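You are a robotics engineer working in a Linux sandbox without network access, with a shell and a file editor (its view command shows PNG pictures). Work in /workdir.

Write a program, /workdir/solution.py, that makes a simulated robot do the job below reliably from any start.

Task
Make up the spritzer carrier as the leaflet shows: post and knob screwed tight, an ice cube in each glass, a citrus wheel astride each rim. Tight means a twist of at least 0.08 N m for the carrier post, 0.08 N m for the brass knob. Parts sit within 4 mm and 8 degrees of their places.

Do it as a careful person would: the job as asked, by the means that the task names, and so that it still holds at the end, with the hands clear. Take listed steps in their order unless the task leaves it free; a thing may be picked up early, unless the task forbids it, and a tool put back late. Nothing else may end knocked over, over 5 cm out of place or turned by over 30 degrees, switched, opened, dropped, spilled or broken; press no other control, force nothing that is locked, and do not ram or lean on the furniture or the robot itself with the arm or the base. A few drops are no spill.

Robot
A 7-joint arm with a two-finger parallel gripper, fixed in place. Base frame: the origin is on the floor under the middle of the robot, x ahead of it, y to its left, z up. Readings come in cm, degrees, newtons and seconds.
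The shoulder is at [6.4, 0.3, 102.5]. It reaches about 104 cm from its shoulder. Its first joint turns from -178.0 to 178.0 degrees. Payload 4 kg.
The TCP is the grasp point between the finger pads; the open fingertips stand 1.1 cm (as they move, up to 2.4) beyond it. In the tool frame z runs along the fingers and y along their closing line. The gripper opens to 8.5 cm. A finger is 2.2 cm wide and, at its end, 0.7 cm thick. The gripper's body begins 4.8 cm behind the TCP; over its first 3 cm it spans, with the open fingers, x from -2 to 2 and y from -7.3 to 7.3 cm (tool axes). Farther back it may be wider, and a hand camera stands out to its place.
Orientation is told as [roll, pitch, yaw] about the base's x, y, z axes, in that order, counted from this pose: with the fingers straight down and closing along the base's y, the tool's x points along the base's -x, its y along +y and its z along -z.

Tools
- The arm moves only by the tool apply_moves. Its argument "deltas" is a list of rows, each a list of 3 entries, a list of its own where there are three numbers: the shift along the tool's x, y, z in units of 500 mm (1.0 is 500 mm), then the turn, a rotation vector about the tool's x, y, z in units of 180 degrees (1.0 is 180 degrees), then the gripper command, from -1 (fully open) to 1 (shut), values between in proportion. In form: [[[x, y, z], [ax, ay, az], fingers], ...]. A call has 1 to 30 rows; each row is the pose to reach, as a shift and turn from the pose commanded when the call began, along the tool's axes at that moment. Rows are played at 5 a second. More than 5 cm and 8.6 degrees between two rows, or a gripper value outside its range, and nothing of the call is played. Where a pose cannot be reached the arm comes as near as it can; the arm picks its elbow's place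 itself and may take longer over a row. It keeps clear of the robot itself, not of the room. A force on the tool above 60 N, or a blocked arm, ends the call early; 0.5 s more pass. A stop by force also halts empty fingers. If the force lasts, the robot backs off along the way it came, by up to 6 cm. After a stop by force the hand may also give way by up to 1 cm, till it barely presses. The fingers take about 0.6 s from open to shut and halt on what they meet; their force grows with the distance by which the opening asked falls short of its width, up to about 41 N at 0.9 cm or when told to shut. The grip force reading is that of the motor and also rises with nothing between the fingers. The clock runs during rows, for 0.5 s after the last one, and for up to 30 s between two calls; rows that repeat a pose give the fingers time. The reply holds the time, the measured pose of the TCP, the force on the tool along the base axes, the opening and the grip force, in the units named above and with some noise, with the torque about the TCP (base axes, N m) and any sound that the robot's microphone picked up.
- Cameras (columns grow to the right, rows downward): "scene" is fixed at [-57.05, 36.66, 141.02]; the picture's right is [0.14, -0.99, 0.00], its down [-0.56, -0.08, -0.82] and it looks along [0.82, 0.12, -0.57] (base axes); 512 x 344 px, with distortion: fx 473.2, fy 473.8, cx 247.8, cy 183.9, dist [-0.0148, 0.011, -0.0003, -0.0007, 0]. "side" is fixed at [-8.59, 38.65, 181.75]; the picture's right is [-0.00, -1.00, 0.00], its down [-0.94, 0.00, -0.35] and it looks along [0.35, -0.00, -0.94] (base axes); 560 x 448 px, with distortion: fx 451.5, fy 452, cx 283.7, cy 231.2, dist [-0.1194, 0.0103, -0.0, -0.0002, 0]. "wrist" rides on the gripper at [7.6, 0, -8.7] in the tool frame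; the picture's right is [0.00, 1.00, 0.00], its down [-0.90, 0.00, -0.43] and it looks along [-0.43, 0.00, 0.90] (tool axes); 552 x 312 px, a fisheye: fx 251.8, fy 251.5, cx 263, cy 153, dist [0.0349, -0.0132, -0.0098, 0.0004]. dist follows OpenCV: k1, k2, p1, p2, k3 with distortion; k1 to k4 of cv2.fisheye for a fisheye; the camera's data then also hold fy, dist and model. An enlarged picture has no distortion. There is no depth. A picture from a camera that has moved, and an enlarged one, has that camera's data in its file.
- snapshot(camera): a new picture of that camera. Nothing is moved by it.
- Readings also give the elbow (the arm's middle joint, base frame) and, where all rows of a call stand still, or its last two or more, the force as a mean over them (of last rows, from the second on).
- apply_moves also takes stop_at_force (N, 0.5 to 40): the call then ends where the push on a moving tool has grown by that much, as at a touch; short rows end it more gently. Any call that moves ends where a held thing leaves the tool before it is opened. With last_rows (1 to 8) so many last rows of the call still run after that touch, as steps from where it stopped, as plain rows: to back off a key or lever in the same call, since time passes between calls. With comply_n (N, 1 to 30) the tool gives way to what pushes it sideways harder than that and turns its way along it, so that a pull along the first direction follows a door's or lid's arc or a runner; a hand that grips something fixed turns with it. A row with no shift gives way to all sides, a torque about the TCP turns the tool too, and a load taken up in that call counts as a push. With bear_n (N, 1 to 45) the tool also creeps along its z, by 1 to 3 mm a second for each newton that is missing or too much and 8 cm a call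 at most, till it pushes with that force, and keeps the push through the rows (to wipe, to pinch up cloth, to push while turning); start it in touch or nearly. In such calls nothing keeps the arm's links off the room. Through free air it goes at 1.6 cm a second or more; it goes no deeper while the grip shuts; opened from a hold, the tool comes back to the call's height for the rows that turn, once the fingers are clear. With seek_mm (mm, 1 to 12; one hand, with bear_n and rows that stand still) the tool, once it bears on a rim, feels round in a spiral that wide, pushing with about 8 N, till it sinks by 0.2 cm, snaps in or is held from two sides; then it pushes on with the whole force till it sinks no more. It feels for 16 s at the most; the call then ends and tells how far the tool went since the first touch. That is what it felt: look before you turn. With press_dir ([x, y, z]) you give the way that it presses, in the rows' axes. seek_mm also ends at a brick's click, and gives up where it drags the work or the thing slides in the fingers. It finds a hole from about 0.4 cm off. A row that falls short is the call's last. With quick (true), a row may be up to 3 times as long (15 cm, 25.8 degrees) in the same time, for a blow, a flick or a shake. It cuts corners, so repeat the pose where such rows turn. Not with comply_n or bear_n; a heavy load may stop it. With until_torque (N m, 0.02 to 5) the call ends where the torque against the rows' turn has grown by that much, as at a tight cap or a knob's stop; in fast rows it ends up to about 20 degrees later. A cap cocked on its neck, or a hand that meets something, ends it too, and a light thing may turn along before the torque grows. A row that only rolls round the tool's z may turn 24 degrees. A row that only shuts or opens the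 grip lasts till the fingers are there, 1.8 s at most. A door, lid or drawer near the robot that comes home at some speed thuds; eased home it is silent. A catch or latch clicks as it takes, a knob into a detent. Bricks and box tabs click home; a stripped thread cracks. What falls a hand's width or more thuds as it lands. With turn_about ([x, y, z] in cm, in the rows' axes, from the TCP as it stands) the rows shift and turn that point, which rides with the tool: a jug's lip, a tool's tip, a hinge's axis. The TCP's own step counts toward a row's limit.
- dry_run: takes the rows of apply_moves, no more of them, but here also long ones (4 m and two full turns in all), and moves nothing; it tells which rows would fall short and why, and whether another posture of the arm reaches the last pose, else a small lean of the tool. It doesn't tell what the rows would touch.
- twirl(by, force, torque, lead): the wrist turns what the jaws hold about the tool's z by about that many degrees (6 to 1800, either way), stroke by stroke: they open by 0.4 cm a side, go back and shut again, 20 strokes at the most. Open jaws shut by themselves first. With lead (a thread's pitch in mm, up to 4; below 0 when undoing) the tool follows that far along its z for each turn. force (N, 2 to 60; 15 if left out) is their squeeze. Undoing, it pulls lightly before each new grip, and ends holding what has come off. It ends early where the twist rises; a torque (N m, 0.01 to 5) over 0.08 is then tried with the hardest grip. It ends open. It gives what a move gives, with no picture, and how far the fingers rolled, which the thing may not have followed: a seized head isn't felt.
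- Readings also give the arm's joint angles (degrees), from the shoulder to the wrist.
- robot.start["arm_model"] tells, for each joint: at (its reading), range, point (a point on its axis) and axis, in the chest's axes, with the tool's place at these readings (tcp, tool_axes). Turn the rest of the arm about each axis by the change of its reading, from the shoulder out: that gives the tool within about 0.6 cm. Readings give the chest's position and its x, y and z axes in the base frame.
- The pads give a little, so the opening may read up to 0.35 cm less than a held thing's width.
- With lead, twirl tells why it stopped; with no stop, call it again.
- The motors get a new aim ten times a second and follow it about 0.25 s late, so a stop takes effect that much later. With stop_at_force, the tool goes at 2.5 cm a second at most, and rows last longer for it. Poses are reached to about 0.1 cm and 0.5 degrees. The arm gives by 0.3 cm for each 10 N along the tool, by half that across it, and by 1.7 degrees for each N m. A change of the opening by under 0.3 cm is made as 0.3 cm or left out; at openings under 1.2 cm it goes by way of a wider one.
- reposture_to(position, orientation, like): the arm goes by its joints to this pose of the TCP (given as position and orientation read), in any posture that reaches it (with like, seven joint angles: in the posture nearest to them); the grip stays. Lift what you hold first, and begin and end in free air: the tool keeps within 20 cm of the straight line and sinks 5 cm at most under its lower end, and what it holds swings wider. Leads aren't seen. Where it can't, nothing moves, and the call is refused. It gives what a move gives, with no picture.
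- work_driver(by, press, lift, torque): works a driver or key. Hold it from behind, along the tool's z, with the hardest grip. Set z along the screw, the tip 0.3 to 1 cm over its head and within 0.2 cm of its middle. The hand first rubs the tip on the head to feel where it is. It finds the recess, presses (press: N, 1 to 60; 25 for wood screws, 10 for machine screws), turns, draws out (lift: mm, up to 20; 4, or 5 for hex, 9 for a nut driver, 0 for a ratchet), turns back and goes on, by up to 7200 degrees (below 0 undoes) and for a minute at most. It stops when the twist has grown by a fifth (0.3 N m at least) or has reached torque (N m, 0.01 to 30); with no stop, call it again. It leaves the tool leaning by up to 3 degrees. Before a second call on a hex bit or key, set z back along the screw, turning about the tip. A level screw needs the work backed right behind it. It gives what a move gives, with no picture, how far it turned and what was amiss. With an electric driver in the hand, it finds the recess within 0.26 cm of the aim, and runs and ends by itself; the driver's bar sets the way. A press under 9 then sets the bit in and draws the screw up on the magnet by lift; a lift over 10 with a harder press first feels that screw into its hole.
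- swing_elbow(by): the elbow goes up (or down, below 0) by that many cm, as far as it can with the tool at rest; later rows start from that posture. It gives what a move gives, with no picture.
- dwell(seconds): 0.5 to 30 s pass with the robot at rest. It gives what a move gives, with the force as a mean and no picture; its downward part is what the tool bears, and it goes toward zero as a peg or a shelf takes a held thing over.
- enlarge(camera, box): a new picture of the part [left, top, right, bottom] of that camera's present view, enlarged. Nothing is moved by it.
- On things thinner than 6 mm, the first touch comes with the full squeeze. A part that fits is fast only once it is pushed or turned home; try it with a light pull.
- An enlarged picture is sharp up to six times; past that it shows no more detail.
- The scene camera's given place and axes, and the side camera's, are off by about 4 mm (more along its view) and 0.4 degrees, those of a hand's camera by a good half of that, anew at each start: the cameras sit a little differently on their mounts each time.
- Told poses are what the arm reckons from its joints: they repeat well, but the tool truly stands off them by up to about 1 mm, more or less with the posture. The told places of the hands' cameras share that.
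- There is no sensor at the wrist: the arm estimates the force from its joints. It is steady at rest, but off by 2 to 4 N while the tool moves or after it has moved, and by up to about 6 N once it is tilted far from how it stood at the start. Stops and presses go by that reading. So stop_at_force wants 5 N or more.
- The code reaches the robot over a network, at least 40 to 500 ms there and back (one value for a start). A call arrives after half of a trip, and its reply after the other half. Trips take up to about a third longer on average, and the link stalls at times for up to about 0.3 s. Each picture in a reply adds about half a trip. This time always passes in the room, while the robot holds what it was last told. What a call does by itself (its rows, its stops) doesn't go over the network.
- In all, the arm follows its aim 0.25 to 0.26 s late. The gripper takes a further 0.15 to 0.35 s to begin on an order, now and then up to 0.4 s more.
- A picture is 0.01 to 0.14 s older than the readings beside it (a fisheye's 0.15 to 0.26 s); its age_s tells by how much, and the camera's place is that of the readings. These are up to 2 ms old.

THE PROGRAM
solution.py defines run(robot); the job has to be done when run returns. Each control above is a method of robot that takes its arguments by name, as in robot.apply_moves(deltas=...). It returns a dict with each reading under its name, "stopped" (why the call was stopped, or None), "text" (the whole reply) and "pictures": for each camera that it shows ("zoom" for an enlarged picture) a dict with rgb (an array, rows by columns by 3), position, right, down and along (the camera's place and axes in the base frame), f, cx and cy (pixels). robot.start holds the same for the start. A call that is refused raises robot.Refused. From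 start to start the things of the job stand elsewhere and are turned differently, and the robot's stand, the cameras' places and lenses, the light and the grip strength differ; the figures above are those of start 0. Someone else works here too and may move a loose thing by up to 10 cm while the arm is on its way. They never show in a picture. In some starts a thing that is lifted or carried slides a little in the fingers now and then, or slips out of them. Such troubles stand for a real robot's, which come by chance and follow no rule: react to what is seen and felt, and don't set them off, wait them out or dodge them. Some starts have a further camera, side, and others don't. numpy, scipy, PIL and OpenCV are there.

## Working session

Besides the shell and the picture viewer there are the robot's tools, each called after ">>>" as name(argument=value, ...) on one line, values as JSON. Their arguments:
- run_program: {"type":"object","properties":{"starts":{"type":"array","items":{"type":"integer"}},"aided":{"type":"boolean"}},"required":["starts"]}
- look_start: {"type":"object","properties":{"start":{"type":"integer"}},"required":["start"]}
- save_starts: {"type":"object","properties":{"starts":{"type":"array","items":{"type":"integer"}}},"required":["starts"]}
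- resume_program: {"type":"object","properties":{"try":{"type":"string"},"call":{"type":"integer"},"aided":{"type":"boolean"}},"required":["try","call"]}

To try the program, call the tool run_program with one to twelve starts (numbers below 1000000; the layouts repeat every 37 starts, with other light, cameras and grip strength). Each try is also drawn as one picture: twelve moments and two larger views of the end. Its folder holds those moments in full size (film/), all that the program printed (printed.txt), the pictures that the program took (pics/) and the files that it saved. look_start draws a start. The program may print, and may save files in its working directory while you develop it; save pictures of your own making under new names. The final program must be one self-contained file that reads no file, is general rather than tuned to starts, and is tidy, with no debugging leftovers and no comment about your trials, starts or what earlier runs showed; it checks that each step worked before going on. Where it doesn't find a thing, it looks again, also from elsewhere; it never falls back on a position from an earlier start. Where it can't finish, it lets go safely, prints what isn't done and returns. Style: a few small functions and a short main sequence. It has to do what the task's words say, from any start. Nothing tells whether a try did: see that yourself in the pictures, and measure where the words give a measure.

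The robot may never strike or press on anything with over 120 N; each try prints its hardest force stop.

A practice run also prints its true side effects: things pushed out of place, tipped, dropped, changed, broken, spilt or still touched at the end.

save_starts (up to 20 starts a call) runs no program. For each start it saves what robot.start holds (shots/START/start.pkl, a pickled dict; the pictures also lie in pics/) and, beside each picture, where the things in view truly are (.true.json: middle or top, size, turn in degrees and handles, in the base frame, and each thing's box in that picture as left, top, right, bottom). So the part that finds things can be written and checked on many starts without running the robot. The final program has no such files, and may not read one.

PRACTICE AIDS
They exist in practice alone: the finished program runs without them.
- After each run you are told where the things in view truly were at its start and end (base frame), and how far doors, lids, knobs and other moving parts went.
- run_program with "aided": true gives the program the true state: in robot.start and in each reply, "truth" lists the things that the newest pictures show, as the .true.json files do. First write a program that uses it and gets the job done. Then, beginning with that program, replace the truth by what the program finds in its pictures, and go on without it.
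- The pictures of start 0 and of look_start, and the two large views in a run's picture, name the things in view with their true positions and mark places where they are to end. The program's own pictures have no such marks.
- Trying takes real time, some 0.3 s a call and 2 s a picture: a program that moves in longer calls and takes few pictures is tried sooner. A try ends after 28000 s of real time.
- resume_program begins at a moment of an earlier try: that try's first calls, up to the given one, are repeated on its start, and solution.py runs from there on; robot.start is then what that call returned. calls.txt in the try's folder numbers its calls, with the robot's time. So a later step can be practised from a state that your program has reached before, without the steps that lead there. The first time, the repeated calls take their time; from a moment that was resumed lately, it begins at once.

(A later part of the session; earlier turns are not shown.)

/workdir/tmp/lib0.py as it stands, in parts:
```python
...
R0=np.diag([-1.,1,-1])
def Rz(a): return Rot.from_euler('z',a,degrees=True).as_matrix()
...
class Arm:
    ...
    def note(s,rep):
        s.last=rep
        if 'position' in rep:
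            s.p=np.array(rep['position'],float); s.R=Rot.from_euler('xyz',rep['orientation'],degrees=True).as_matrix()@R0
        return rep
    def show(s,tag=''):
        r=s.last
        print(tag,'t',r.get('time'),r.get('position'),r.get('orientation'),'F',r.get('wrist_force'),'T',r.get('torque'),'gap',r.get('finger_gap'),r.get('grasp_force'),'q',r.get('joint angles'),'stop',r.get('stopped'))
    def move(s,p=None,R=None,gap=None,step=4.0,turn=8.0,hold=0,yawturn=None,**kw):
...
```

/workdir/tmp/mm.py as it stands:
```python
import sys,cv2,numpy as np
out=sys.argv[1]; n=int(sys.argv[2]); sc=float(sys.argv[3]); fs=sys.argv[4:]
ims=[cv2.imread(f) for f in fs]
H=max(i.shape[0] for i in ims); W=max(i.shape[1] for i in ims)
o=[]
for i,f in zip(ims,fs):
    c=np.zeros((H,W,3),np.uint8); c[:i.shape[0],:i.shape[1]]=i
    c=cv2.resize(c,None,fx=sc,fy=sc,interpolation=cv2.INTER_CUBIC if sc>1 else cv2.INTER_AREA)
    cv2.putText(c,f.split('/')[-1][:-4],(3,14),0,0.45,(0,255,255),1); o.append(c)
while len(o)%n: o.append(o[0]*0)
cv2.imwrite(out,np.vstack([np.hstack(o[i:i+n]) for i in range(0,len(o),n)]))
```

```bash
cd /workdir; cat > tmp/kin.py <<'E'
import numpy as np,pickle
from scipy.spatial.transform import Rotation as Rot
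np.set_printoptions(precision=2,suppress=True,linewidth=160)
class Kin:
    def __init__(s,start):
        m=start['arm_model']; s.at=np.array(m['at']); s.rng=np.array(m['range']); 
        C=np.array(start['chest axes']).T; c=np.array(start['chest position'])
        s.pt=np.array(m['point'])@C.T+c; s.ax=np.array(m['axis'])@C.T; s.ax/=np.linalg.norm(s.ax,axis=1)[:,None]
        s.tcp=C@np.array(m['tcp'])+c; s.R=C@np.array(m['tool_axes']).T
    def fk(s,q):
        R=np.eye(3); t=np.zeros(3); P=[];A=[]
        for i in range(7):
            P.append(R@s.pt[i]+t); A.append(R@s.ax[i])
            r=Rot.from_rotvec(s.ax[i]*np.radians(q[i]-s.at[i])).as_matrix()
            t=R@(s.pt[i]-r@s.pt[i])+t; R=R@r
        return R@s.tcp+t,R@s.R,np.array(P),np.array(A)
if __name__=='__main__':
    for i in range(37):
        d=pickle.load(open(f'shots/{i}/start.pkl','rb')); print(i,d['joint angles'],d['orientation'],d['elbow'],d['pictures']['wrist']['f'],d['pictures']['wrist']['cx'],d['pictures']['wrist']['cy'],d['pictures']['wrist']['rgb'].shape)
    k=Kin(pickle.load(open(f'shots/0/start.pkl','rb')))
    for a in k.fk(np.zeros(7)): print(a)
E
python3 tmp/kin.py;  python3 tmp/mm.py tmp/a.png 2 1.3 runs/004_start0/pics/002_wrist.png runs/004_start0/pics/003_zoom.png
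```

```text
0 [126.2, -44.4, 83.5, 88.0, 44.5, 95.9, 140.6] [-0.1, -0.1, 0.1] [23.99, -22.71, 133.01] 251.8 263.0 153.0 (312, 552, 3)
1 [-21.9, 29.6, -49.2, 87.2, 22.9, 73.8, 150.0] [0.0, 0.0, 0.0] [24.61, -8.29, 139.3] 251.8 263.0 153.0 (312, 552, 3)
2 [60.0, 17.5, -2.6, 88.2, 0.8, 74.3, 117.3] [0.0, 0.0, 0.0] [12.78, 10.69, 142.6] 251.8 263.0 153.0 (312, 552, 3)
3 [13.9, 20.6, 39.1, 85.6, -13.1, 78.5, -153.9] [0.0, 0.0, 0.0] [20.92, 2.99, 141.72] 251.8 263.0 153.0 (312, 552, 3)
4 [45.3, 20.1, -1.8, 87.1, 0.6, 72.8, 132.8] [0.0, 0.0, 0.1] [16.5, 9.89, 142.01] 251.8 263.0 153.0 (312, 552, 3)
5 [54.8, 17.0, -1.1, 81.8, 0.2, 81.3, 124.0] [0.0, 0.1, -0.1] [13.49, 9.68, 142.71] 251.8 263.0 153.0 (312, 552, 3)
6 [16.2, 26.7, -22.9, 68.6, 10.1, 86.5, 142.7] [0.0, -0.1, 0.1] [24.09, 4.68, 140.18] 251.8 263.0 153.0 (312, 552, 3)
7 [73.2, 20.3, -0.1, 89.5, 0.1, 70.2, 106.6] [0.0, 0.0, -0.1] [10.71, 13.79, 141.88] 251.8 263.0 153.0 (312, 552, 3)
8 [55.8, 23.4, -2.0, 81.8, 0.8, 74.9, 122.1] [0.0, 0.0, 0.0] [15.81, 13.5, 141.09] 251.8 263.0 153.0 (312, 552, 3)
9 [71.8, 17.6, -0.8, 80.3, 0.3, 82.2, 107.5] [0.0, 0.0, 0.1] [10.51, 11.9, 142.61] 251.8 263.0 153.0 (312, 552, 3)
10 [39.7, 26.1, 0.1, 72.7, 0.0, 81.2, 140.4] [0.0, 0.0, 0.0] [20.62, 11.39, 140.3] 251.8 263.0 153.0 (312, 552, 3)
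11 [-51.5, 31.4, -89.0, 89.3, 31.6, 90.0, 142.7] [-0.1, -0.2, 0.0] [18.42, -17.51, 138.71] 251.8 263.0 153.0 (312, 552, 3)
12 [45.9, 14.7, -2.7, 82.9, 0.7, 82.4, 131.3] [0.0, 0.0, 0.0] [13.8, 7.28, 143.19] 251.8 263.0 153.0 (312, 552, 3)
13 [69.0, 17.3, 0.1, 76.9, 0.0, 85.8, 111.2] [0.0, 0.0, 0.1] [10.99, 11.49, 142.69] 251.8 263.0 153.0 (312, 552, 3)
14 [19.8, 15.5, 43.7, 92.7, -10.9, 76.2, -154.5] [0.0, 0.0, 0.1] [17.2, 3.3, 142.9] 251.8 263.0 153.0 (312, 552, 3)
15 [-5.4, 10.9, -40.7, 89.3, 7.1, 82.6, 144.3] [0.0, 0.1, 0.1] [13.5, -1.41, 143.91] 251.8 263.0 153.0 (312, 552, 3)
16 [122.9, -45.7, 81.3, 95.4, 45.1, 92.3, 137.0] [0.0, -0.1, -0.1] [23.01, -24.3, 132.29] 251.8 263.0 153.0 (312, 552, 3)
17 [57.6, 23.9, 1.8, 79.1, -0.7, 77.0, 124.2] [0.0, 0.0, 0.0] [15.6, 14.1, 140.9] 251.8 263.0 153.0 (312, 552, 3)
18 [36.7, 15.2, -7.9, 88.4, 2.1, 76.4, 135.3] [0.1, 0.0, 0.1] [15.1, 6.12, 143.09] 251.8 263.0 153.0 (312, 552, 3)
19 [16.7, 25.1, 34.3, 79.6, -14.1, 79.5, -162.4] [0.0, 0.0, 0.0] [23.59, 4.6, 140.4] 251.8 263.0 153.0 (312, 552, 3)
20 [53.9, 12.0, -2.9, 91.5, 0.6, 76.5, 123.2] [0.0, 0.0, 0.0] [11.59, 6.71, 143.6] 251.8 263.0 153.0 (312, 552, 3)
21 [127.8, -46.1, 77.1, 90.0, 45.4, 99.4, 133.4] [-0.1, 0.1, 0.1] [25.11, -23.01, 132.1] 251.8 263.0 153.0 (312, 552, 3)
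22 [-43.0, 45.2, -85.4, 91.5, 45.1, 85.7, 135.2] [0.0, 0.0, 0.0] [26.71, -20.9, 132.59] 251.8 263.0 153.0 (312, 552, 3)
23 [-4.5, 22.1, -40.6, 87.1, 14.6, 76.1, 142.6] [0.0, 0.0, 0.1] [21.4, -1.92, 141.6] 251.8 263.0 153.0 (312, 552, 3)
24 [22.0, 24.5, -17.3, 77.0, 7.2, 79.5, 140.9] [0.0, 0.0, 0.0] [22.21, 5.92, 140.81] 251.8 263.0 153.0 (312, 552, 3)
25 [-134.7, -37.8, -83.3, 82.6, -38.3, 99.9, -134.5] [0.0, -0.1, 0.0] [23.71, 19.49, 135.3] 251.8 263.0 153.0 (312, 552, 3)
26 [50.5, 17.6, 1.6, 78.2, -0.5, 84.2, 131.1] [0.0, 0.0, 0.0] [14.5, 9.49, 142.6] 251.8 263.0 153.0 (312, 552, 3)
27 [16.4, 28.1, 42.1, 78.6, -18.7, 80.3, -154.6] [0.0, 0.0, 0.0] [25.6, 5.01, 139.4] 251.8 263.0 153.0 (312, 552, 3)
28 [36.6, 17.6, -9.3, 97.5, 3.1, 65.2, 133.2] [0.0, 0.0, 0.0] [16.48, 7.09, 142.61] 251.8 263.0 153.0 (312, 552, 3)
29 [13.7, 30.2, -28.3, 80.3, 14.5, 73.1, 137.0] [0.0, 0.0, 0.0] [26.5, 4.41, 138.99] 251.8 263.0 153.0 (312, 552, 3)
30 [74.6, 19.0, -5.0, 82.2, 1.7, 78.8, 100.4] [0.0, 0.0, 0.1] [10.09, 12.98, 142.31] 251.8 263.0 153.0 (312, 552, 3)
31 [126.1, -44.1, 79.7, 90.4, 43.8, 96.9, 136.2] [-0.1, -0.1, 0.0] [23.8, -22.7, 133.07] 251.8 263.0 153.0 (312, 552, 3)
32 [-20.4, 24.6, -60.3, 92.1, 21.9, 76.1, 137.0] [0.0, 0.0, 0.0] [21.7, -6.69, 140.99] 251.8 263.0 153.0 (312, 552, 3)
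33 [9.8, 25.8, 43.8, 80.6, -17.8, 80.5, -146.0] [0.0, -0.2, 0.1] [24.51, 2.47, 140.19] 251.8 263.0 153.0 (312, 552, 3)
34 [29.2, 15.4, -14.2, 81.2, 3.8, 83.8, 136.6] [0.0, 0.0, 0.0] [15.91, 4.9, 143.08] 251.8 263.0 153.0 (312, 552, 3)
35 [12.3, 13.9, 31.4, 91.3, -7.5, 76.8, -159.9] [0.0, -0.1, 0.0] [16.42, 1.63, 143.21] 251.8 263.0 153.0 (312, 552, 3)
36 [-31.7, 21.4, -67.9, 84.8, 19.8, 87.0, 144.1] [-0.1, 0.0, -0.1] [18.11, -8.57, 141.89] 251.8 263.0 153.0 (312, 552, 3)
[  6.03   0.13 206.93]
[[-1.  0.  0.]
 [-0. -1.  0.]
 [ 0.  0.  1.]]
[[  6.    -0.01  89.63]
 [  6.    -0.54 102.47]
 [  6.01  -1.18 123.51]
 [  6.01  -0.55 144.55]
 [  6.02   0.09 165.38]
 [  6.02   0.1  175.98]
 [  6.02   0.12 192.72]]
[[ 0.  0.  1.]
 [-0.  1.  0.]
 [-0.  0. -1.]
 [-0.  1.  0.]
 [-0. -0. -1.]
 [-0.  1. -0.]
 [-0. -0. -1.]]
```

View /workdir/tmp/a.png

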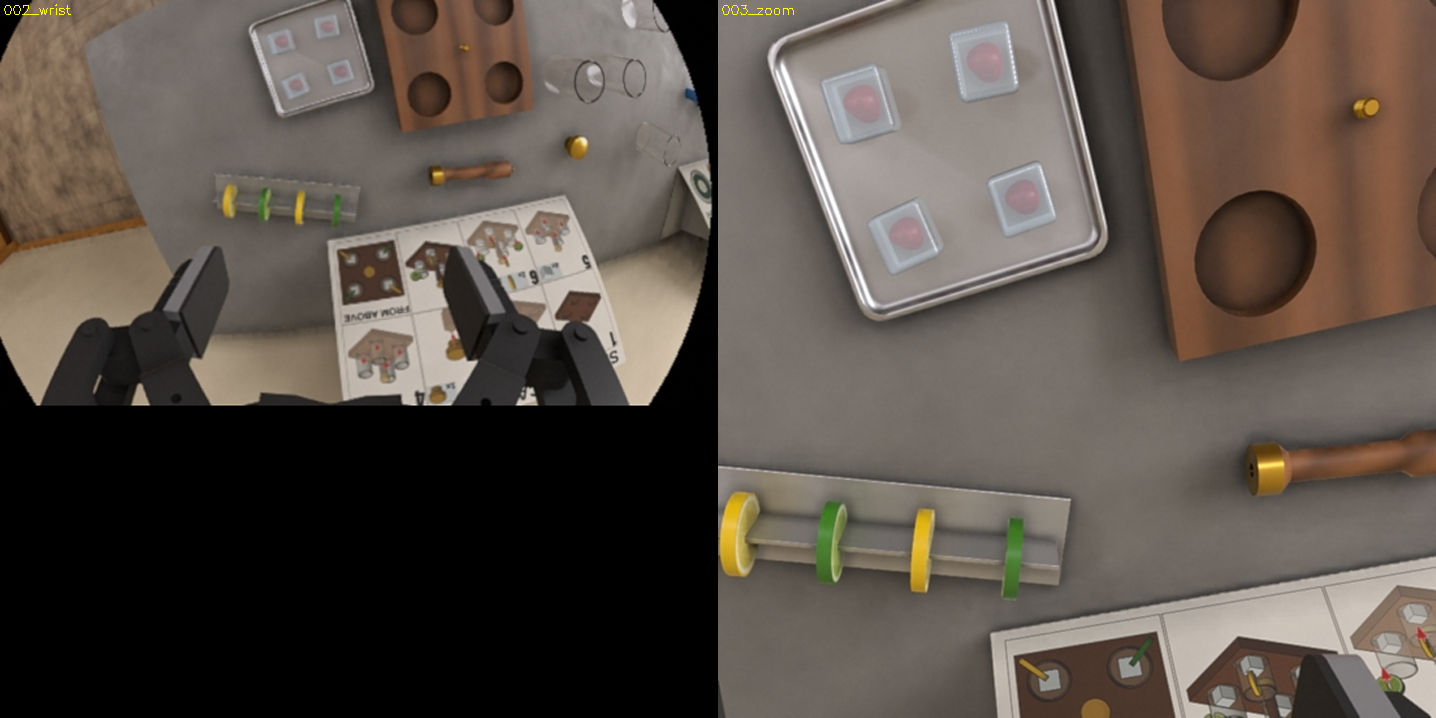

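```bash
cd /workdir; cat >> tmp/lib0.py <<'E'
exec(open('/workdir/tmp/kin.py').read().split("if __name__")[0])
def hand(phi,lean=0): return Rz(phi+180)@R0@Rot.from_euler('y',lean,degrees=True).as_matrix()
def rpy(R): return [float(v) for v in Rot.from_matrix(R@R0.T).as_euler('xyz',degrees=True)]
def wrap(a): return (a+180)%360-180
def project(pic,P):
    P=np.asarray(P,float)-pic['position']; x=P@pic['right'];y=P@pic['down'];z=P@pic['along']
    if pic.get('model')=='fisheye':
        r=np.hypot(x,y); th=np.arctan2(r,z); k=pic['dist']; s=th*(1+k[0]*th**2+k[1]*th**4+k[2]*th**6+k[3]*th**8)/np.maximum(r,1e-9); u,v=x*s,y*s
    else:
        u,v=x/z,y/z
        if 'dist' in pic:
            k=pic['dist'];r2=u*u+v*v;s=1+k[0]*r2+k[1]*r2*r2; u,v=u*s,v*s
    return np.stack([pic['cx']+pic['f']*u,pic['cy']+pic.get('fy',pic['f'])*v],-1)
def zoom(robot,cam,P,half):
    pic=robot.start['pictures'][cam]; uv=project(pic,P); h=half*pic['f']/((np.asarray(P)-pic['position'])@pic['along'])
    H,W=pic['rgb'].shape[:2]
    b=[max(0,uv[0]-h*W/H),max(0,uv[1]-h),min(W,uv[0]+h*W/H),min(H,uv[1]+h)]
    return robot.enlarge(camera=cam,box=[int(v) for v in b])['pictures']['zoom']
def home(a,p,phi,lean=0):
    az=np.degrees(np.arctan2(p[1],p[0]-6))
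    return a.note(a.r.reposture_to(position=list(map(float,p)),orientation=rpy(hand(phi,lean)),like=[float(az),25,0,80,0,75,float(wrap(phi-az))]))
E
cat > solution.py <<'E'
exec(open('/workdir/tmp/lib0.py').read())
def run(robot):
    a=Arm(robot)
    r=home(a,[25,45,108],60); print(r['text'])
    sc=robot.start['pictures']['scene']
    P=np.array([15,50,97.])
    v=P-sc['position']; az=np.degrees(np.arctan2(v[1],v[0])); el=np.degrees(np.arctan2(-v[2],np.hypot(*v[:2])))
    a.move(P,hand(az)); a.show()
    out=[]
    for gap in (8.5,6,3.2,0.8):
        a.move(P,hand(az,-el) if 0 else hand(az),gap=gap,hold=4); a.show()
        out.append((a.p,a.R,a.last['finger_gap'],zoom(robot,'scene',P+[0,0,3],7)))
        out.append((a.p,a.R,a.last['finger_gap'],robot.snapshot(camera='wrist')['pictures']['wrist']))
    for d in (0,90):
        a.move(P,hand(az+d),gap=8.5,hold=4); a.show()
        out.append((a.p,a.R,a.last['finger_gap'],zoom(robot,'scene',P+[0,0,9],13)))
    pickle.dump(out,open('hand.pkl','wb'))
E
```

```text
(no output)
```

>>> run_program(starts=[0], aided=true)

```text
start 0: the program ran to its end; ended at 29 s after 18 calls; force stops 0; side effects: none; picture: runs/005_start0/film.png
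truly, at the start (base frame, cm): spritzer carrier middle [23.4, 37.8, 76.0], turned -133.0 degrees; spritzer glass middle [-5.1, 58.3, 78.2], turned -19.0 degrees; berry ice cube middle [31.4, 22.4, 75.9], turned -46.0 degrees; lime wheel middle [51.7, 37.3, 76.9], turned 28.0 degrees; spritzer glass middle [8.3, 77.5, 78.2], turned -112.0 degrees; berry ice cube middle [36.0, 18.6, 75.9], turned -42.0 degrees; lemon wheel middle [54.1, 32.6, 76.9], turned 28.0 degrees; spritzer glass middle [15.5, 52.7, 78.2], turned 99.0 degrees; berry ice cube middle [35.2, 27.0, 75.9], turned -38.0 degrees; lime wheel middle [56.5, 28.0, 76.9], turned 28.0 degrees; spritzer glass middle [8.4, 59.4, 78.2], turned -35.0 degrees; berry ice cube middle [39.8, 23.2, 75.9], turned -34.0 degrees; lemon wheel middle [59.0, 23.4, 76.9], turned 28.0 degrees; carrier post middle [35.7, 51.1, 75.4], turned 129.0 degrees; brass knob middle [21.5, 63.2, 75.6], turned -137.0 degrees; ice dish middle [35.6, 22.8, 74.6], turned -40.0 degrees
truly, at the end (base frame, cm): spritzer carrier middle [23.4, 37.8, 76.0], turned -133.0 degrees; spritzer glass middle [-5.1, 58.3, 78.2], turned -19.0 degrees; berry ice cube middle [31.4, 22.4, 75.9], turned -46.0 degrees; lime wheel middle [51.7, 37.3, 76.9], turned 28.0 degrees; spritzer glass middle [8.3, 77.5, 78.2], turned -112.0 degrees; berry ice cube middle [36.0, 18.6, 75.9], turned -42.0 degrees; lemon wheel middle [54.1, 32.6, 76.9], turned 28.0 degrees; spritzer glass middle [15.5, 52.7, 78.2], turned 99.0 degrees; berry ice cube middle [35.2, 27.0, 75.9], turned -38.0 degrees; lime wheel middle [56.5, 28.0, 76.9], turned 28.0 degrees; spritzer glass middle [8.4, 59.4, 78.2], turned -35.0 degrees; berry ice cube middle [39.8, 23.2, 75.9],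 turned -34.0 degrees; lemon wheel middle [59.0, 23.4, 76.9], turned 28.0 degrees; carrier post middle [35.7, 51.1, 75.4], turned 129.0 degrees; brass knob middle [21.5, 63.2, 75.6], turned -137.0 degrees; leaflet middle [50.1, 61.4, 87.3], turned -45.0 degrees
time: 8.3
position: [24.99, 45.0, 107.96]
orientation: [-0.2, 0.0, -119.9]
wrist_force: [-0.5, -0.6, 0.5]
torque: [0.14, -0.21, -0.01]
finger_gap: 8.52
grasp_force: 0.0
joint angles: [66.9, 24.5, 0.2, 69.0, -0.3, 86.5, -6.6]
elbow: [13.3, 15.78, 140.8]
chest position: [0.0, -0.01, 102.47]
chest axes: [[1.0, 0.0, 0.0], [0.0, 1.0, 0.0], [0.0, 0.0, 1.0]]
 t 10.5 [15.11, 50.0, 96.96] [0.1, 0.0, -169.8] F [0.0, 0.6, 0.9] T [0.0, 0.07, -0.08] gap 8.52 0.0 q [84.6, 30.5, 8.2, 79.8, -4.3, 70.2, -65.8] stop None
 t 12.3 [14.94, 49.98, 97.07] [0.0, -0.1, -169.2] F [-0.1, 0.9, 0.1] T [-0.03, -0.12, -0.11] gap 8.52 0.1 q [84.5, 30.3, 8.0, 79.9, -4.3, 70.2, -65.4] stop None
 t 15.2 [14.94, 49.97, 96.98] [0.1, 0.4, -169.7] F [0.2, 0.6, 0.2] T [-0.06, 0.0, -0.08] gap 6.04 0.0 q [85.0, 30.2, 8.2, 80.2, -3.9, 69.7, -66.2] stop None
 t 17.9 [15.06, 49.99, 96.98] [0.0, -0.1, -169.7] F [-0.5, -0.4, 0.1] T [0.11, 0.0, -0.08] gap 3.2 0.1 q [84.5, 30.4, 8.1, 79.9, -4.4, 70.0, -65.7] stop None
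 t 20.6 [15.05, 50.05, 97.02] [0.0, -0.1, -169.2] F [-0.3, -0.3, 0.4] T [0.08, -0.03, -0.07] gap 0.83 0.1 q [84.4, 30.5, 7.9, 79.8, -4.3, 70.1, -65.3] stop None
 t 23.4 [14.93, 50.05, 96.99] [0.1, 0.0, -169.6] F [-0.2, -0.5, -0.2] T [0.2, -0.04, -0.08] gap 8.52 0.0 q [84.6, 30.4, 8.0, 79.8, -4.3, 70.1, -65.8] stop None
 t 27.8 [15.01, 49.95, 96.97] [0.0, 0.2, -79.6] F [-1.3, 1.4, 0.5] T [-0.24, -0.12, -0.05] gap 8.52 0.0 q [70.9, 31.2, -14.5, 79.6, 7.9, 69.9, 14.3] stop None
```

```bash
cd /workdir; ls runs/005_start0; cat > tmp/g.py <<'E'
exec(open('/workdir/tmp/lib0.py').read())
out=pickle.load(open('runs/005_start0/hand.pkl','rb'))
def rect(o,u,v,ur,vr,k):
    p,R,g,pic=o
    U,V=np.meshgrid(np.arange(ur[0],ur[1],1/k),np.arange(vr[0],vr[1],1/k))
    P=p+U[...,None]*R[:,u]+V[...,None]*R[:,v]
    uv=project(pic,P).astype(np.float32)
    im=cv2.remap(pic['rgb'][:,:,::-1],uv[...,0],uv[...,1],cv2.INTER_CUBIC)
    im=(255*(im/255.)**0.6).astype(np.uint8)
    st=1 if k>30 else 2
    for a in range(ur[0],ur[1],st): x=int((a-ur[0])*k); im[:,x]=im[:,x]//2+[0,100,0]; cv2.putText(im,str(a),(x,12),0,0.4,(0,0,255),1)
    for a in range(vr[0],vr[1],st): x=int((a-vr[0])*k); im[x]=im[x]//2+[0,100,0]; cv2.putText(im,str(a),(0,x),0,0.4,(0,0,255),1)
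    return im
ims=[rect(out[i],1,2,(-8,8),(-8,4),45) for i in (0,2,4,6)]
cv2.imwrite('tmp/a.png',np.vstack([np.hstack(ims[:2]),np.hstack(ims[2:])]))
cv2.imwrite('tmp/b.png',np.hstack([rect(out[8],1,2,(-14,14),(-26,4),25),rect(out[9],0,2,(-14,14),(-26,4),25)]))
E
python3 tmp/g.py
```

```text
calls.txt
film
film.png
hand.pkl
pics
printed.txt
solution.py
```

View /workdir/tmp/a.png

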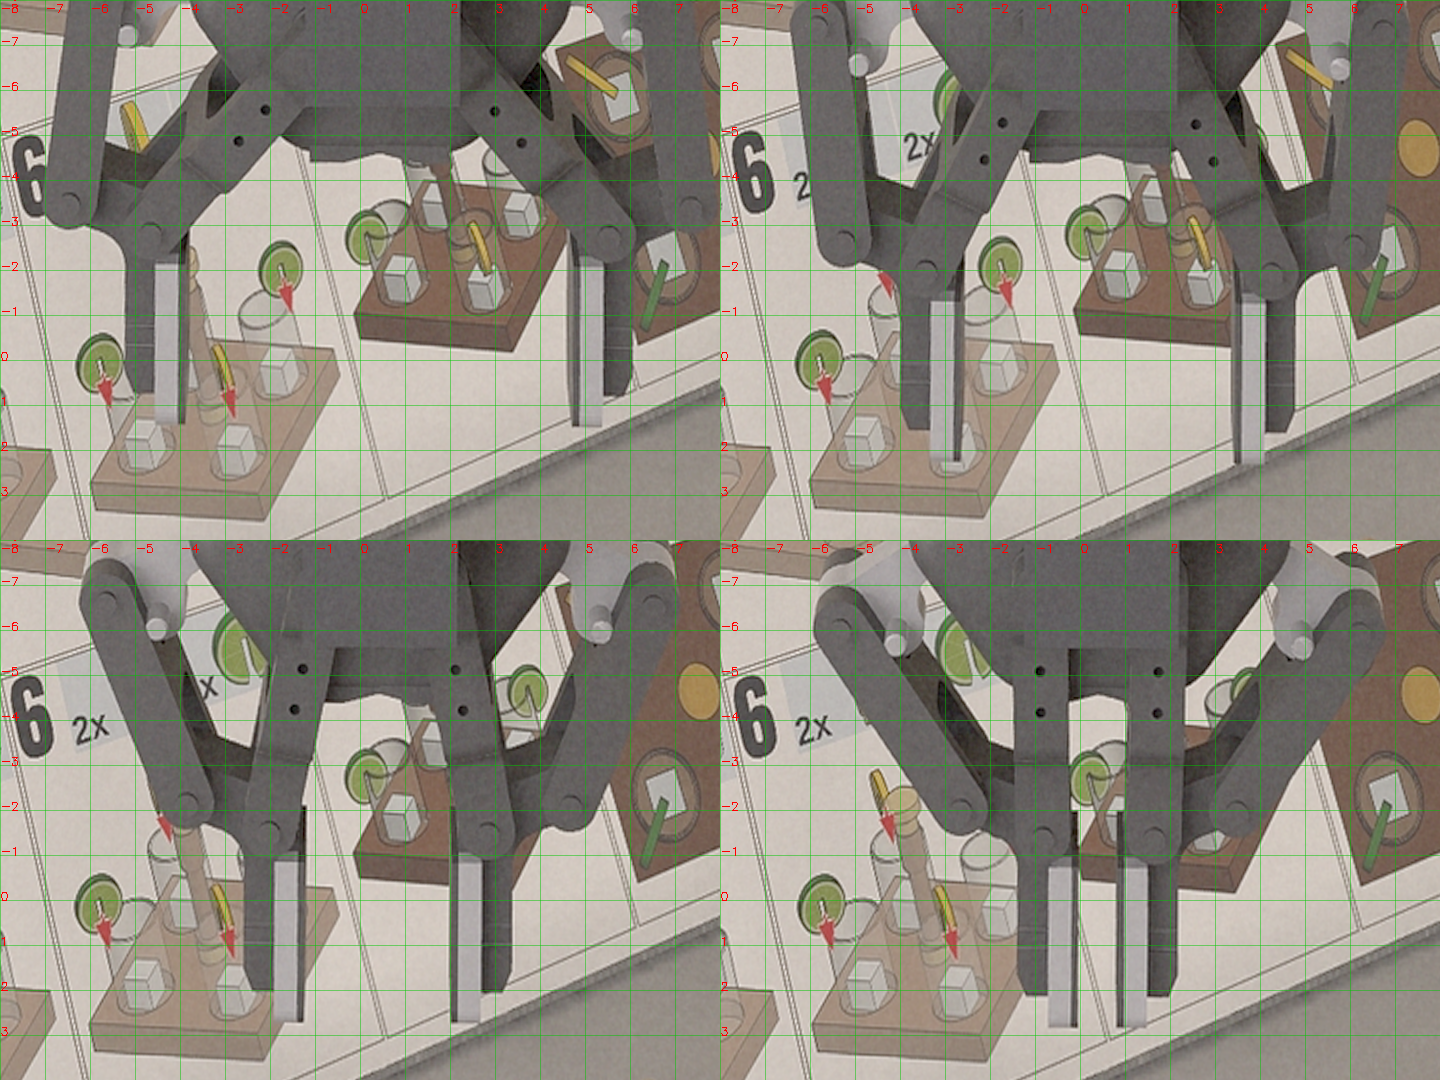

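View /workdir/tmp/b.png

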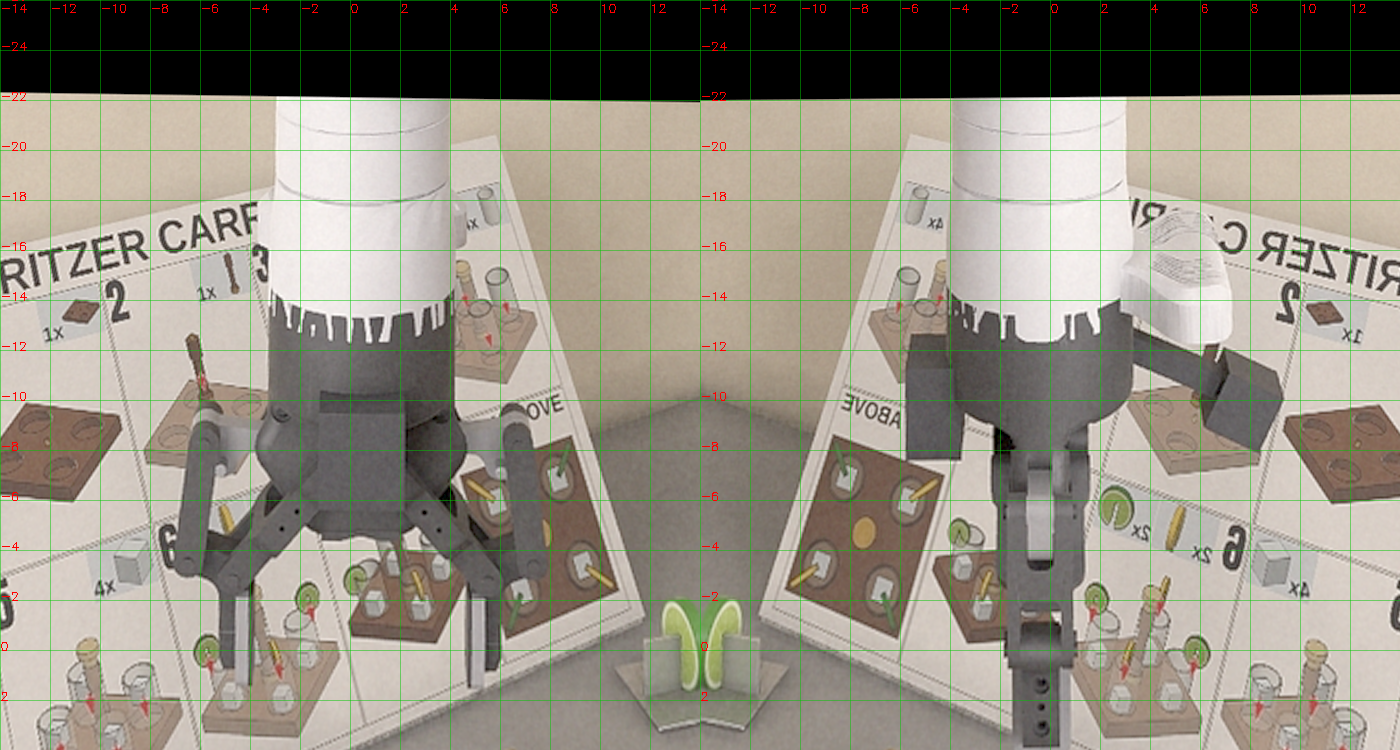

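```bash
cd /workdir; cat >> tmp/lib0.py <<'E'
def tip(gap): return -2.65+np.sqrt(6.66**2-(1.25+gap/2)**2)-1.5+0.0
def U(a): return np.array([np.cos(np.radians(a)),np.sin(np.radians(a)),0])
Z=np.array([0,0,1.])
def things(rep,n): return [t for t in rep['truth'] if n in t['name']]
def look(a,n=None):
    r=a.r.snapshot(camera='scene')
    if n: print('   truth',[(t['name'],t['centre'],t['yaw'],t['tilt'],t['foot_top_z']) for t in things(r,n)])
    return r
def turn_to(a,p,R,**kw):
    # yaw about the vertical first in steps, staying within joint 7's range
    return a.move(p,R,**kw)
E
python3 -c "
exec(open('tmp/lib0.py').read())
print([(g,round(tip(g),2)) for g in (8.5,6,5.8,3.8,3.2,2.6,0.8,0)]); print(hand(0,45))"
cat > solution.py <<'E'
exec(open('/workdir/tmp/lib0.py').read())
def run(robot):
    a=Arm(robot)
    home(a,[25,45,108],60)
    r=look(a,'post')
    post=things(r,'post')[0]; car=things(r,'spritzer carrier')[0]
    C=np.array(car['centre']); C[2]=77
    ax=U(post['yaw']); foot=np.array(post['centre'])-6.75*ax
    R=hand(post['yaw']+180,45)
    print(R)
    g=8.0
    G=foot+g*ax
    p=G-R[:,2]*(2.3-0.6)
    a.move([p[0],p[1],100],R,gap=5); a.show('above')
    a.move(p+6*Z,R); a.move(p,R,stop_at_force=8); a.show('down')
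    a.move(gap=0,hold=1); a.show('shut')
    robot.snapshot(camera='wrist')
    a.move(p+22*Z,R); a.show('up'); look(a,'post')
    robot.snapshot(camera='wrist')
    R2=hand(post['yaw']+180,-45)
    a.move(p+22*Z,R2); a.show('turned'); look(a,'post')
    R2=hand(150,-45)
    a.move(p+22*Z,R2); a.show('turned'); look(a,'post')
    robot.snapshot(camera='wrist')
    spot=C+5.2*U(car['yaw'])
    p=spot+g*Z-R2[:,2]*1.7
    a.move(p+8*Z,R2); a.move(p+1*Z,R2); a.show('over'); look(a,'post')
    robot.snapshot(camera='wrist')
    a.move(p-1*Z,R2,stop_at_force=5); a.show('set'); look(a,'post')
    a.move(gap=5,hold=1); a.show('open'); look(a,'post')
    a.move(a.p-6*a.R[:,2]); a.move(a.p+10*Z); look(a,'post')
    a.move(spot+22*Z,hand(60)); a.show('vertical'); r=look(a,'post')
    robot.snapshot(camera='wrist')
    c=np.array(things(r,'post')[0]['centre']); c[2]=77+11.7
    a.move(c+4*Z,hand(60)); a.move(c,hand(60)); a.move(gap=0,hold=1); a.show('regrasp'); look(a,'post')
    robot.snapshot(camera='wrist')
    a.move(c+2.5*Z,hand(60)); a.move(C+Z*(11.7+1.5),hand(60)); a.show('over stud'); look(a,'post')
    robot.snapshot(camera='wrist')
    zoom(robot,'scene',C+Z,3)
    a.move(C+Z*11.7,hand(60),stop_at_force=6); a.show('touch'); look(a,'post')
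    zoom(robot,'scene',C+Z,3)
    r=a.move(hold=3,bear_n=10,seek_mm=4); print(r['text']); look(a,'post')
    zoom(robot,'scene',C+Z,3)
    for i in range(5):
        r=a.note(robot.twirl(by=360,force=30,torque=0.12,lead=1.5)); print(r['text']); look(a,'post')
        zoom(robot,'scene',C+Z,3)
E
```

```text
[(8.5, np.float64(-0.39)), (6, np.float64(0.98)), (5.8, np.float64(1.06)), (3.8, np.float64(1.72)), (3.2, np.float64(1.87)), (2.6, np.float64(2.0)), (0.8, np.float64(2.3)), (0, np.float64(2.39))]
[[ 0.71 -0.    0.71]
 [-0.   -1.   -0.  ]
 [ 0.71  0.   -0.71]]
```

>>> run_program(starts=[0], aided=true)

```text
start 0: the program ran to its end; ended at 85 s after 60 calls; force stops 0; side effects: none; picture: runs/006_start0/film.png
truly, at the start (base frame, cm): spritzer carrier middle [23.4, 37.8, 76.0], turned -133.0 degrees; spritzer glass middle [-5.1, 58.3, 78.2], turned -19.0 degrees; berry ice cube middle [31.4, 22.4, 75.9], turned -46.0 degrees; lime wheel middle [51.7, 37.3, 76.9], turned 28.0 degrees; spritzer glass middle [8.3, 77.5, 78.2], turned -112.0 degrees; berry ice cube middle [36.0, 18.6, 75.9], turned -42.0 degrees; lemon wheel middle [54.1, 32.6, 76.9], turned 28.0 degrees; spritzer glass middle [15.5, 52.7, 78.2], turned 99.0 degrees; berry ice cube middle [35.2, 27.0, 75.9], turned -38.0 degrees; lime wheel middle [56.5, 28.0, 76.9], turned 28.0 degrees; spritzer glass middle [8.4, 59.4, 78.2], turned -35.0 degrees; berry ice cube middle [39.8, 23.2, 75.9], turned -34.0 degrees; lemon wheel middle [59.0, 23.4, 76.9], turned 28.0 degrees; carrier post middle [35.7, 51.1, 75.4], turned 129.0 degrees; brass knob middle [21.5, 63.2, 75.6], turned -137.0 degrees; ice dish middle [35.6, 22.8, 74.6], turned -40.0 degrees
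truly, at the end (base frame, cm): spritzer carrier middle [23.4, 37.8, 76.0], turned -133.0 degrees; spritzer glass middle [-5.1, 58.3, 78.2], turned -19.0 degrees; berry ice cube middle [31.4, 22.4, 75.9], turned -46.0 degrees; lime wheel middle [51.7, 37.3, 76.9], turned 28.0 degrees; spritzer glass middle [8.3, 77.5, 78.2], turned -112.0 degrees; berry ice cube middle [36.0, 18.6, 75.9], turned -42.0 degrees; lemon wheel middle [54.1, 32.6, 76.9], turned 28.0 degrees; spritzer glass middle [15.5, 52.7, 78.2], turned 99.0 degrees; berry ice cube middle [35.2, 27.0, 75.9], turned -38.0 degrees; lime wheel middle [56.5, 28.0, 76.9], turned 28.0 degrees; spritzer glass middle [8.4, 59.4, 78.2], turned -35.0 degrees; berry ice cube middle [39.8, 23.2, 75.9], turned -34.0 degrees; lemon wheel middle [59.0, 23.4, 76.9], turned 28.0 degrees; carrier post middle [34.8, 54.0, 80.7], turned -130.0 degrees; brass knob middle [21.5, 63.2, 75.6], turned -137.0 degrees; leaflet middle [50.1, 61.4, 87.3], turned -45.0 degrees
e: 33.0
joint angles: [81.8, 26.4, 21.9, 109.7, -39.7, 1.6, -153.2]
elbow: [9.3, 18.59, 140.08]
chest position: [0.0, -0.01, 102.47]
chest axes: [[1.0, 0.0, 0.0], [0.0, 1.0, 0.0], [0.0, 0.0, 1.0]]
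fingers rolled: 0.0
strokes: 0
stopped: the jaws are shut, and hold nothing
   truth [('carrier post', [34.8, 54.0, 80.7], -130.0, 0, [74.0, 87.5])]
time: 74.0
position: [35.42, 54.71, 96.41]
orientation: [0.4, -45.0, 53.2]
wrist_force: [-1.6, 1.3, -0.5]
mean force: [-1.59, 1.34, -0.58]
torque: [0.11, 0.03, -0.35]
finger_gap: 0.0
grasp_force: 33.0
joint angles: [81.8, 26.4, 21.9, 109.7, -39.7, 1.6, -153.2]
elbow: [9.3, 18.59, 140.08]
chest position: [0.0, -0.01, 102.47]
chest axes: [[1.0, 0.0, 0.0], [0.0, 1.0, 0.0], [0.0, 0.0, 1.0]]
fingers rolled: 0.0
strokes: 0
stopped: the jaws are shut, and hold nothing
   truth [('carrier post', [34.8, 54.0, 80.7], -130.0, 0, [74.0, 87.5])]
time: 77.2
position: [35.42, 54.71, 96.41]
orientation: [0.4, -45.0, 53.2]
wrist_force: [-1.6, 1.3, -0.6]
mean force: [-1.55, 1.34, -0.56]
torque: [0.13, 0.03, -0.34]
finger_gap: 0.0
grasp_force: 32.8
joint angles: [81.8, 26.4, 21.9, 109.7, -39.7, 1.6, -153.2]
elbow: [9.3, 18.59, 140.08]
chest position: [0.0, -0.01, 102.47]
chest axes: [[1.0, 0.0, 0.0], [0.0, 1.0, 0.0], [0.0, 0.0, 1.0]]
fingers rolled: 0.0
strokes: 0
stopped: the jaws are shut, and hold nothing
   truth [('carrier post', [34.8, 54.0, 80.7], -130.0, 0, [74.0, 87.5])]
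time: 80.5
position: [35.42, 54.71, 96.41]
orientation: [0.4, -45.0, 53.2]
wrist_force: [-1.5, 1.3, -0.6]
mean force: [-1.56, 1.3, -0.57]
torque: [0.13, 0.03, -0.34]
finger_gap: 0.0
grasp_force: 33.0
joint angles: [81.8, 26.4, 21.9, 109.7, -39.7, 1.6, -153.2]
elbow: [9.3, 18.59, 140.08]
chest position: [0.0, -0.01, 102.47]
chest axes: [[1.0, 0.0, 0.0], [0.0, 1.0, 0.0], [0.0, 0.0, 1.0]]
fingers rolled: 0.0
strokes: 0
stopped: the jaws are shut, and hold nothing
   truth [('carrier post', [34.8, 54.0, 80.7], -130.0, 0, [74.0, 87.5])]
time: 83.9
position: [35.42, 54.71, 96.41]
orientation: [0.4, -45.0, 53.2]
wrist_force: [-1.5, 1.2, -0.6]
mean force: [-1.54, 1.26, -0.6]
torque: [0.14, 0.03, -0.33]
finger_gap: 0.0
grasp_force: 32.9
joint angles: [81.8, 26.4, 21.9, 109.7, -39.7, 1.6, -153.2]
elbow: [9.3, 18.59, 140.08]
chest position: [0.0, -0.01, 102.47]
chest axes: [[1.0, 0.0, 0.0], [0.0, 1.0, 0.0], [0.0, 0.0, 1.0]]
fingers rolled: 0.0
strokes: 0
stopped: the jaws are shut, and hold nothing
   truth [('carrier post', [34.8, 54.0, 80.7], -130.0, 0, [74.0, 87.5])]
```

```bash
cd /workdir; grep -v '^\(time\|position\|orient\|wrist_f\|mean f\|torque\|finger_g\|grasp_f\|joint a\|elbow\|chest\)' runs/006_start0/printed.txt | head -32 | cut -c1-220
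```

```text
   truth [('carrier post', [35.7, 51.1, 75.4], 129.0, 91, [73.8, 77.0])]
[[ 0.44 -0.78  0.44]
 [-0.55 -0.63 -0.55]
 [ 0.71  0.   -0.71]]
above t 12.8 [33.91, 52.56, 100.26] [1.3, 43.9, 133.6] F [-0.7, -0.7, 0.2] T [0.09, -0.11, 0.04] gap 5.03 0.0 q [84.5, 67.8, 44.9, 17.8, 1.0, 117.4, -104.8] stop None
down t 17.9 [34.13, 53.07, 76.62] [-0.1, 45.1, 128.9] F [-1.2, -0.6, 1.2] T [0.12, -0.14, 0.16] gap 5.0 0.0 q [86.2, 83.7, 41.0, 27.3, -3.4, 99.1, -121.0] stop None
shut t 19.5 [34.11, 53.05, 76.56] [-0.3, 44.8, 128.8] F [-1.5, -0.9, 0.7] T [0.14, -0.11, 0.12] gap 2.57 40.8 q [86.4, 83.4, 40.9, 28.3, -3.5, 98.3, -121.1] stop None
up t 22.1 [34.13, 52.8, 97.44] [-0.9, 44.8, 128.8] F [-1.6, 1.2, -0.2] T [0.0, -0.15, 0.07] gap 2.57 40.4 q [84.3, 71.1, 49.3, 16.6, -3.8, 117.4, -108.9] stop None
   truth [('carrier post', [35.8, 50.9, 96.3], -175.0, 91, [94.6, 97.9])]
turned t 26.4 [34.11, 53.02, 98.64] [-0.2, -44.9, 129.2] F [0.1, 2.1, -1.0] T [-0.23, 0.23, 0.05] gap 2.57 40.5 q [50.8, 40.7, 18.5, 77.1, -59.0, 77.5, -65.8] stop None
   truth [('carrier post', [33.5, 54.0, 96.1], -52.0, 1, [89.4, 102.9])]
turned t 30.0 [34.19, 53.06, 98.54] [0.3, -45.0, 53.2] F [-0.2, 1.5, -2.4] T [0.11, 0.0, -0.13] gap 2.57 40.8 q [97.8, 25.0, 42.4, 112.2, -69.1, 9.1, -126.4] stop None
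   truth [('carrier post', [34.9, 54.0, 96.1], -127.0, 1, [89.3, 102.9])]
over t 33.1 [34.19, 53.05, 98.54] [0.4, -45.0, 53.2] F [-0.6, 1.6, -1.6] T [-0.02, 0.0, -0.18] gap 2.57 41.0 q [97.7, 25.0, 42.3, 112.2, -69.2, 9.2, -126.2] stop None
   truth [('carrier post', [34.9, 54.0, 96.1], -127.0, 1, [89.3, 102.9])]
set t 35.1 [34.19, 53.05, 98.54] [0.4, -45.0, 53.2] F [-0.7, 1.7, -1.6] T [-0.03, 0.01, -0.19] gap 2.57 40.5 q [97.7, 25.0, 42.3, 112.2, -69.2, 9.2, -126.2] stop None
   truth [('carrier post', [34.9, 54.0, 96.1], -127.0, 1, [89.3, 102.9])]
open t 37.3 [34.19, 53.05, 98.54] [0.4, -45.0, 53.2] F [-0.6, 1.7, -0.6] T [-0.01, -0.01, -0.21] gap 5.03 0.1 q [97.7, 25.0, 42.3, 112.2, -69.2, 9.2, -126.3] stop None
   truth [('carrier post', [35.1, 54.2, 80.8], -130.0, 3, [74.0, 87.6])]
   truth [('carrier post', [34.8, 54.0, 80.7], -130.0, 0, [74.0, 87.5])]
vertical t 42.9 [32.11, 50.15, 102.06] [0.4, -45.0, 53.2] F [-1.5, 2.4, -1.5] T [-0.06, -0.07, -0.42] gap 5.03 0.0 q [105.4, 17.3, 47.5, 115.0, -32.5, 9.6, -161.0] stop None
   truth [('carrier post', [34.8, 54.0, 80.7], -130.0, 0, [74.0, 87.5])]
regrasp t 48.0 [32.1, 50.15, 102.06] [0.4, -45.0, 53.2] F [-1.5, 2.2, -1.4] T [-0.07, -0.06, -0.4] gap 0.0 32.9 q [105.4, 17.3, 47.5, 115.0, -32.5, 9.6, -161.0] stop None
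   truth [('carrier post', [34.8, 54.0, 80.7], -130.0, 0, [74.0, 87.5])]
over stud t 51.0 [32.11, 50.15, 102.06] [0.4, -45.0, 53.2] F [-1.5, 2.3, -1.4] T [-0.07, -0.07, -0.42] gap 0.0 32.8 q [105.4, 17.3, 47.5, 115.0, -32.5, 9.6, -161.0] stop None
   truth [('carrier post', [34.8, 54.0, 80.7], -130.0, 0, [74.0, 87.5])]
touch t 53.4 [32.11, 50.15, 102.06] [0.4, -45.0, 53.2] F [-1.4, 2.3, -1.5] T [-0.06, -0.08, -0.41] gap 0.0 32.9 q [105.4, 17.3, 47.5, 115.0, -32.5, 9.6, -161.0] stop None
   truth [('carrier post', [34.8, 54.0, 80.7], -130.0, 0, [74.0, 87.5])]
joints allow a turn about the tool's z of: [60.0, -360.0]
   truth [('carrier post', [34.8, 54.0, 80.7], -130.0, 0, [74.0, 87.5])]
fingers rolled: 0.0
strokes: 0
```

```bash
cd /workdir; cat > solution.py <<'E'
exec(open('/workdir/tmp/lib0.py').read())
import sys
def run(robot):
    sys.stdout=open('log.txt','w')
    a=Arm(robot)
    home(a,[25,45,108],60)
    def extra(r): print('    ',[l for l in r['text'].split('\n') if l.split(':')[0] not in ('time','position','orientation','wrist_force','mean force','torque','finger_gap','grasp_force','joint angles','elbow','chest position','chest axes')])
    def raw(rows,**kw):
        r=a.note(robot.apply_moves(deltas=rows,**kw)); print(r['position'],r['orientation'],r['finger_gap'],r['wrist_force'],r['time'])
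    print('zero rows')
    for i in range(4): raw([[[0,0,0],[0,0,0],-1]])
    print('zero rows x3')
    for i in range(3): raw([[[0,0,0],[0,0,0],-1]]*3)
    print('grip')
    for g in (0,0.5,-1): raw([[[0,0,0],[0,0,0],g]])
    print('z to and fro')
    for i in range(6): raw([[[0,0,0.04*(-1)**i],[0,0,0],-1]])
    print('tiny x')
    for i in range(6): raw([[[0.001,0,0],[0,0,0],-1]])
    print('z to and fro, held')
    for i in range(6): raw([[[0,0,0.04*(-1)**i],[0,0,0],-1]]*4)
    print('z to and fro, guarded')
    for i in range(4): raw([[[0,0,0.04*(-1)**i],[0,0,0],-1]],stop_at_force=6)
    for b in ([176,0,376,60],[100,0,426,312],[0,0,552,312],[240,130,280,170]):
        z=robot.enlarge(camera='wrist',box=b)['pictures']['zoom']; print(b,z['f'],z['cx'],z['cy'],z['rgb'].shape)
    r=a.move([25,45,108],hand(150)); a.show(); extra(r)
    r=a.note(robot.swing_elbow(by=20)); a.show(); extra(r)
    r=a.move([34,53,98.5],hand(-51+360,-45),turn=8); a.show(); extra(r)
    home(a,[25,45,108],60)
    r=a.move([34,53,98.5],hand(60,-45)); a.show(); extra(r)
    r=a.move([34,53,98.5],hand(60,0)); a.show(); extra(r)
    r=a.move([34,53,98.5],hand(60,45)); a.show(); extra(r)
    sys.stdout.flush()
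E
```

```text
(no output)
```

>>> run_program(starts=[0], aided=true)

```text
start 0: the program ran to its end; ended at 78 s after 44 calls; force stops 0; side effects: none; picture: runs/007_start0/film.png
truly, at the start (base frame, cm): spritzer carrier middle [23.4, 37.8, 76.0], turned -133.0 degrees; spritzer glass middle [-5.1, 58.3, 78.2], turned -19.0 degrees; berry ice cube middle [31.4, 22.4, 75.9], turned -46.0 degrees; lime wheel middle [51.7, 37.3, 76.9], turned 28.0 degrees; spritzer glass middle [8.3, 77.5, 78.2], turned -112.0 degrees; berry ice cube middle [36.0, 18.6, 75.9], turned -42.0 degrees; lemon wheel middle [54.1, 32.6, 76.9], turned 28.0 degrees; spritzer glass middle [15.5, 52.7, 78.2], turned 99.0 degrees; berry ice cube middle [35.2, 27.0, 75.9], turned -38.0 degrees; lime wheel middle [56.5, 28.0, 76.9], turned 28.0 degrees; spritzer glass middle [8.4, 59.4, 78.2], turned -35.0 degrees; berry ice cube middle [39.8, 23.2, 75.9], turned -34.0 degrees; lemon wheel middle [59.0, 23.4, 76.9], turned 28.0 degrees; carrier post middle [35.7, 51.1, 75.4], turned 129.0 degrees; brass knob middle [21.5, 63.2, 75.6], turned -137.0 degrees; ice dish middle [35.6, 22.8, 74.6], turned -40.0 degrees
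truly, at the end (base frame, cm): spritzer carrier middle [23.4, 37.8, 76.0], turned -133.0 degrees; spritzer glass middle [-5.1, 58.3, 78.2], turned -19.0 degrees; berry ice cube middle [31.4, 22.4, 75.9], turned -46.0 degrees; lime wheel middle [51.7, 37.3, 76.9], turned 28.0 degrees; spritzer glass middle [8.3, 77.5, 78.2], turned -112.0 degrees; berry ice cube middle [36.0, 18.6, 75.9], turned -42.0 degrees; lemon wheel middle [54.1, 32.6, 76.9], turned 28.0 degrees; spritzer glass middle [15.5, 52.7, 78.2], turned 99.0 degrees; berry ice cube middle [35.2, 27.0, 75.9], turned -38.0 degrees; lime wheel middle [56.5, 28.0, 76.9], turned 28.0 degrees; spritzer glass middle [8.4, 59.4, 78.2], turned -35.0 degrees; berry ice cube middle [39.8, 23.2, 75.9], turned -34.0 degrees; lemon wheel middle [59.0, 23.4, 76.9], turned 28.0 degrees; carrier post middle [35.7, 51.1, 75.4], turned 129.0 degrees; brass knob middle [21.5, 63.2, 75.6], turned -137.0 degrees; leaflet middle [50.1, 61.4, 87.3], turned -45.0 degrees
```

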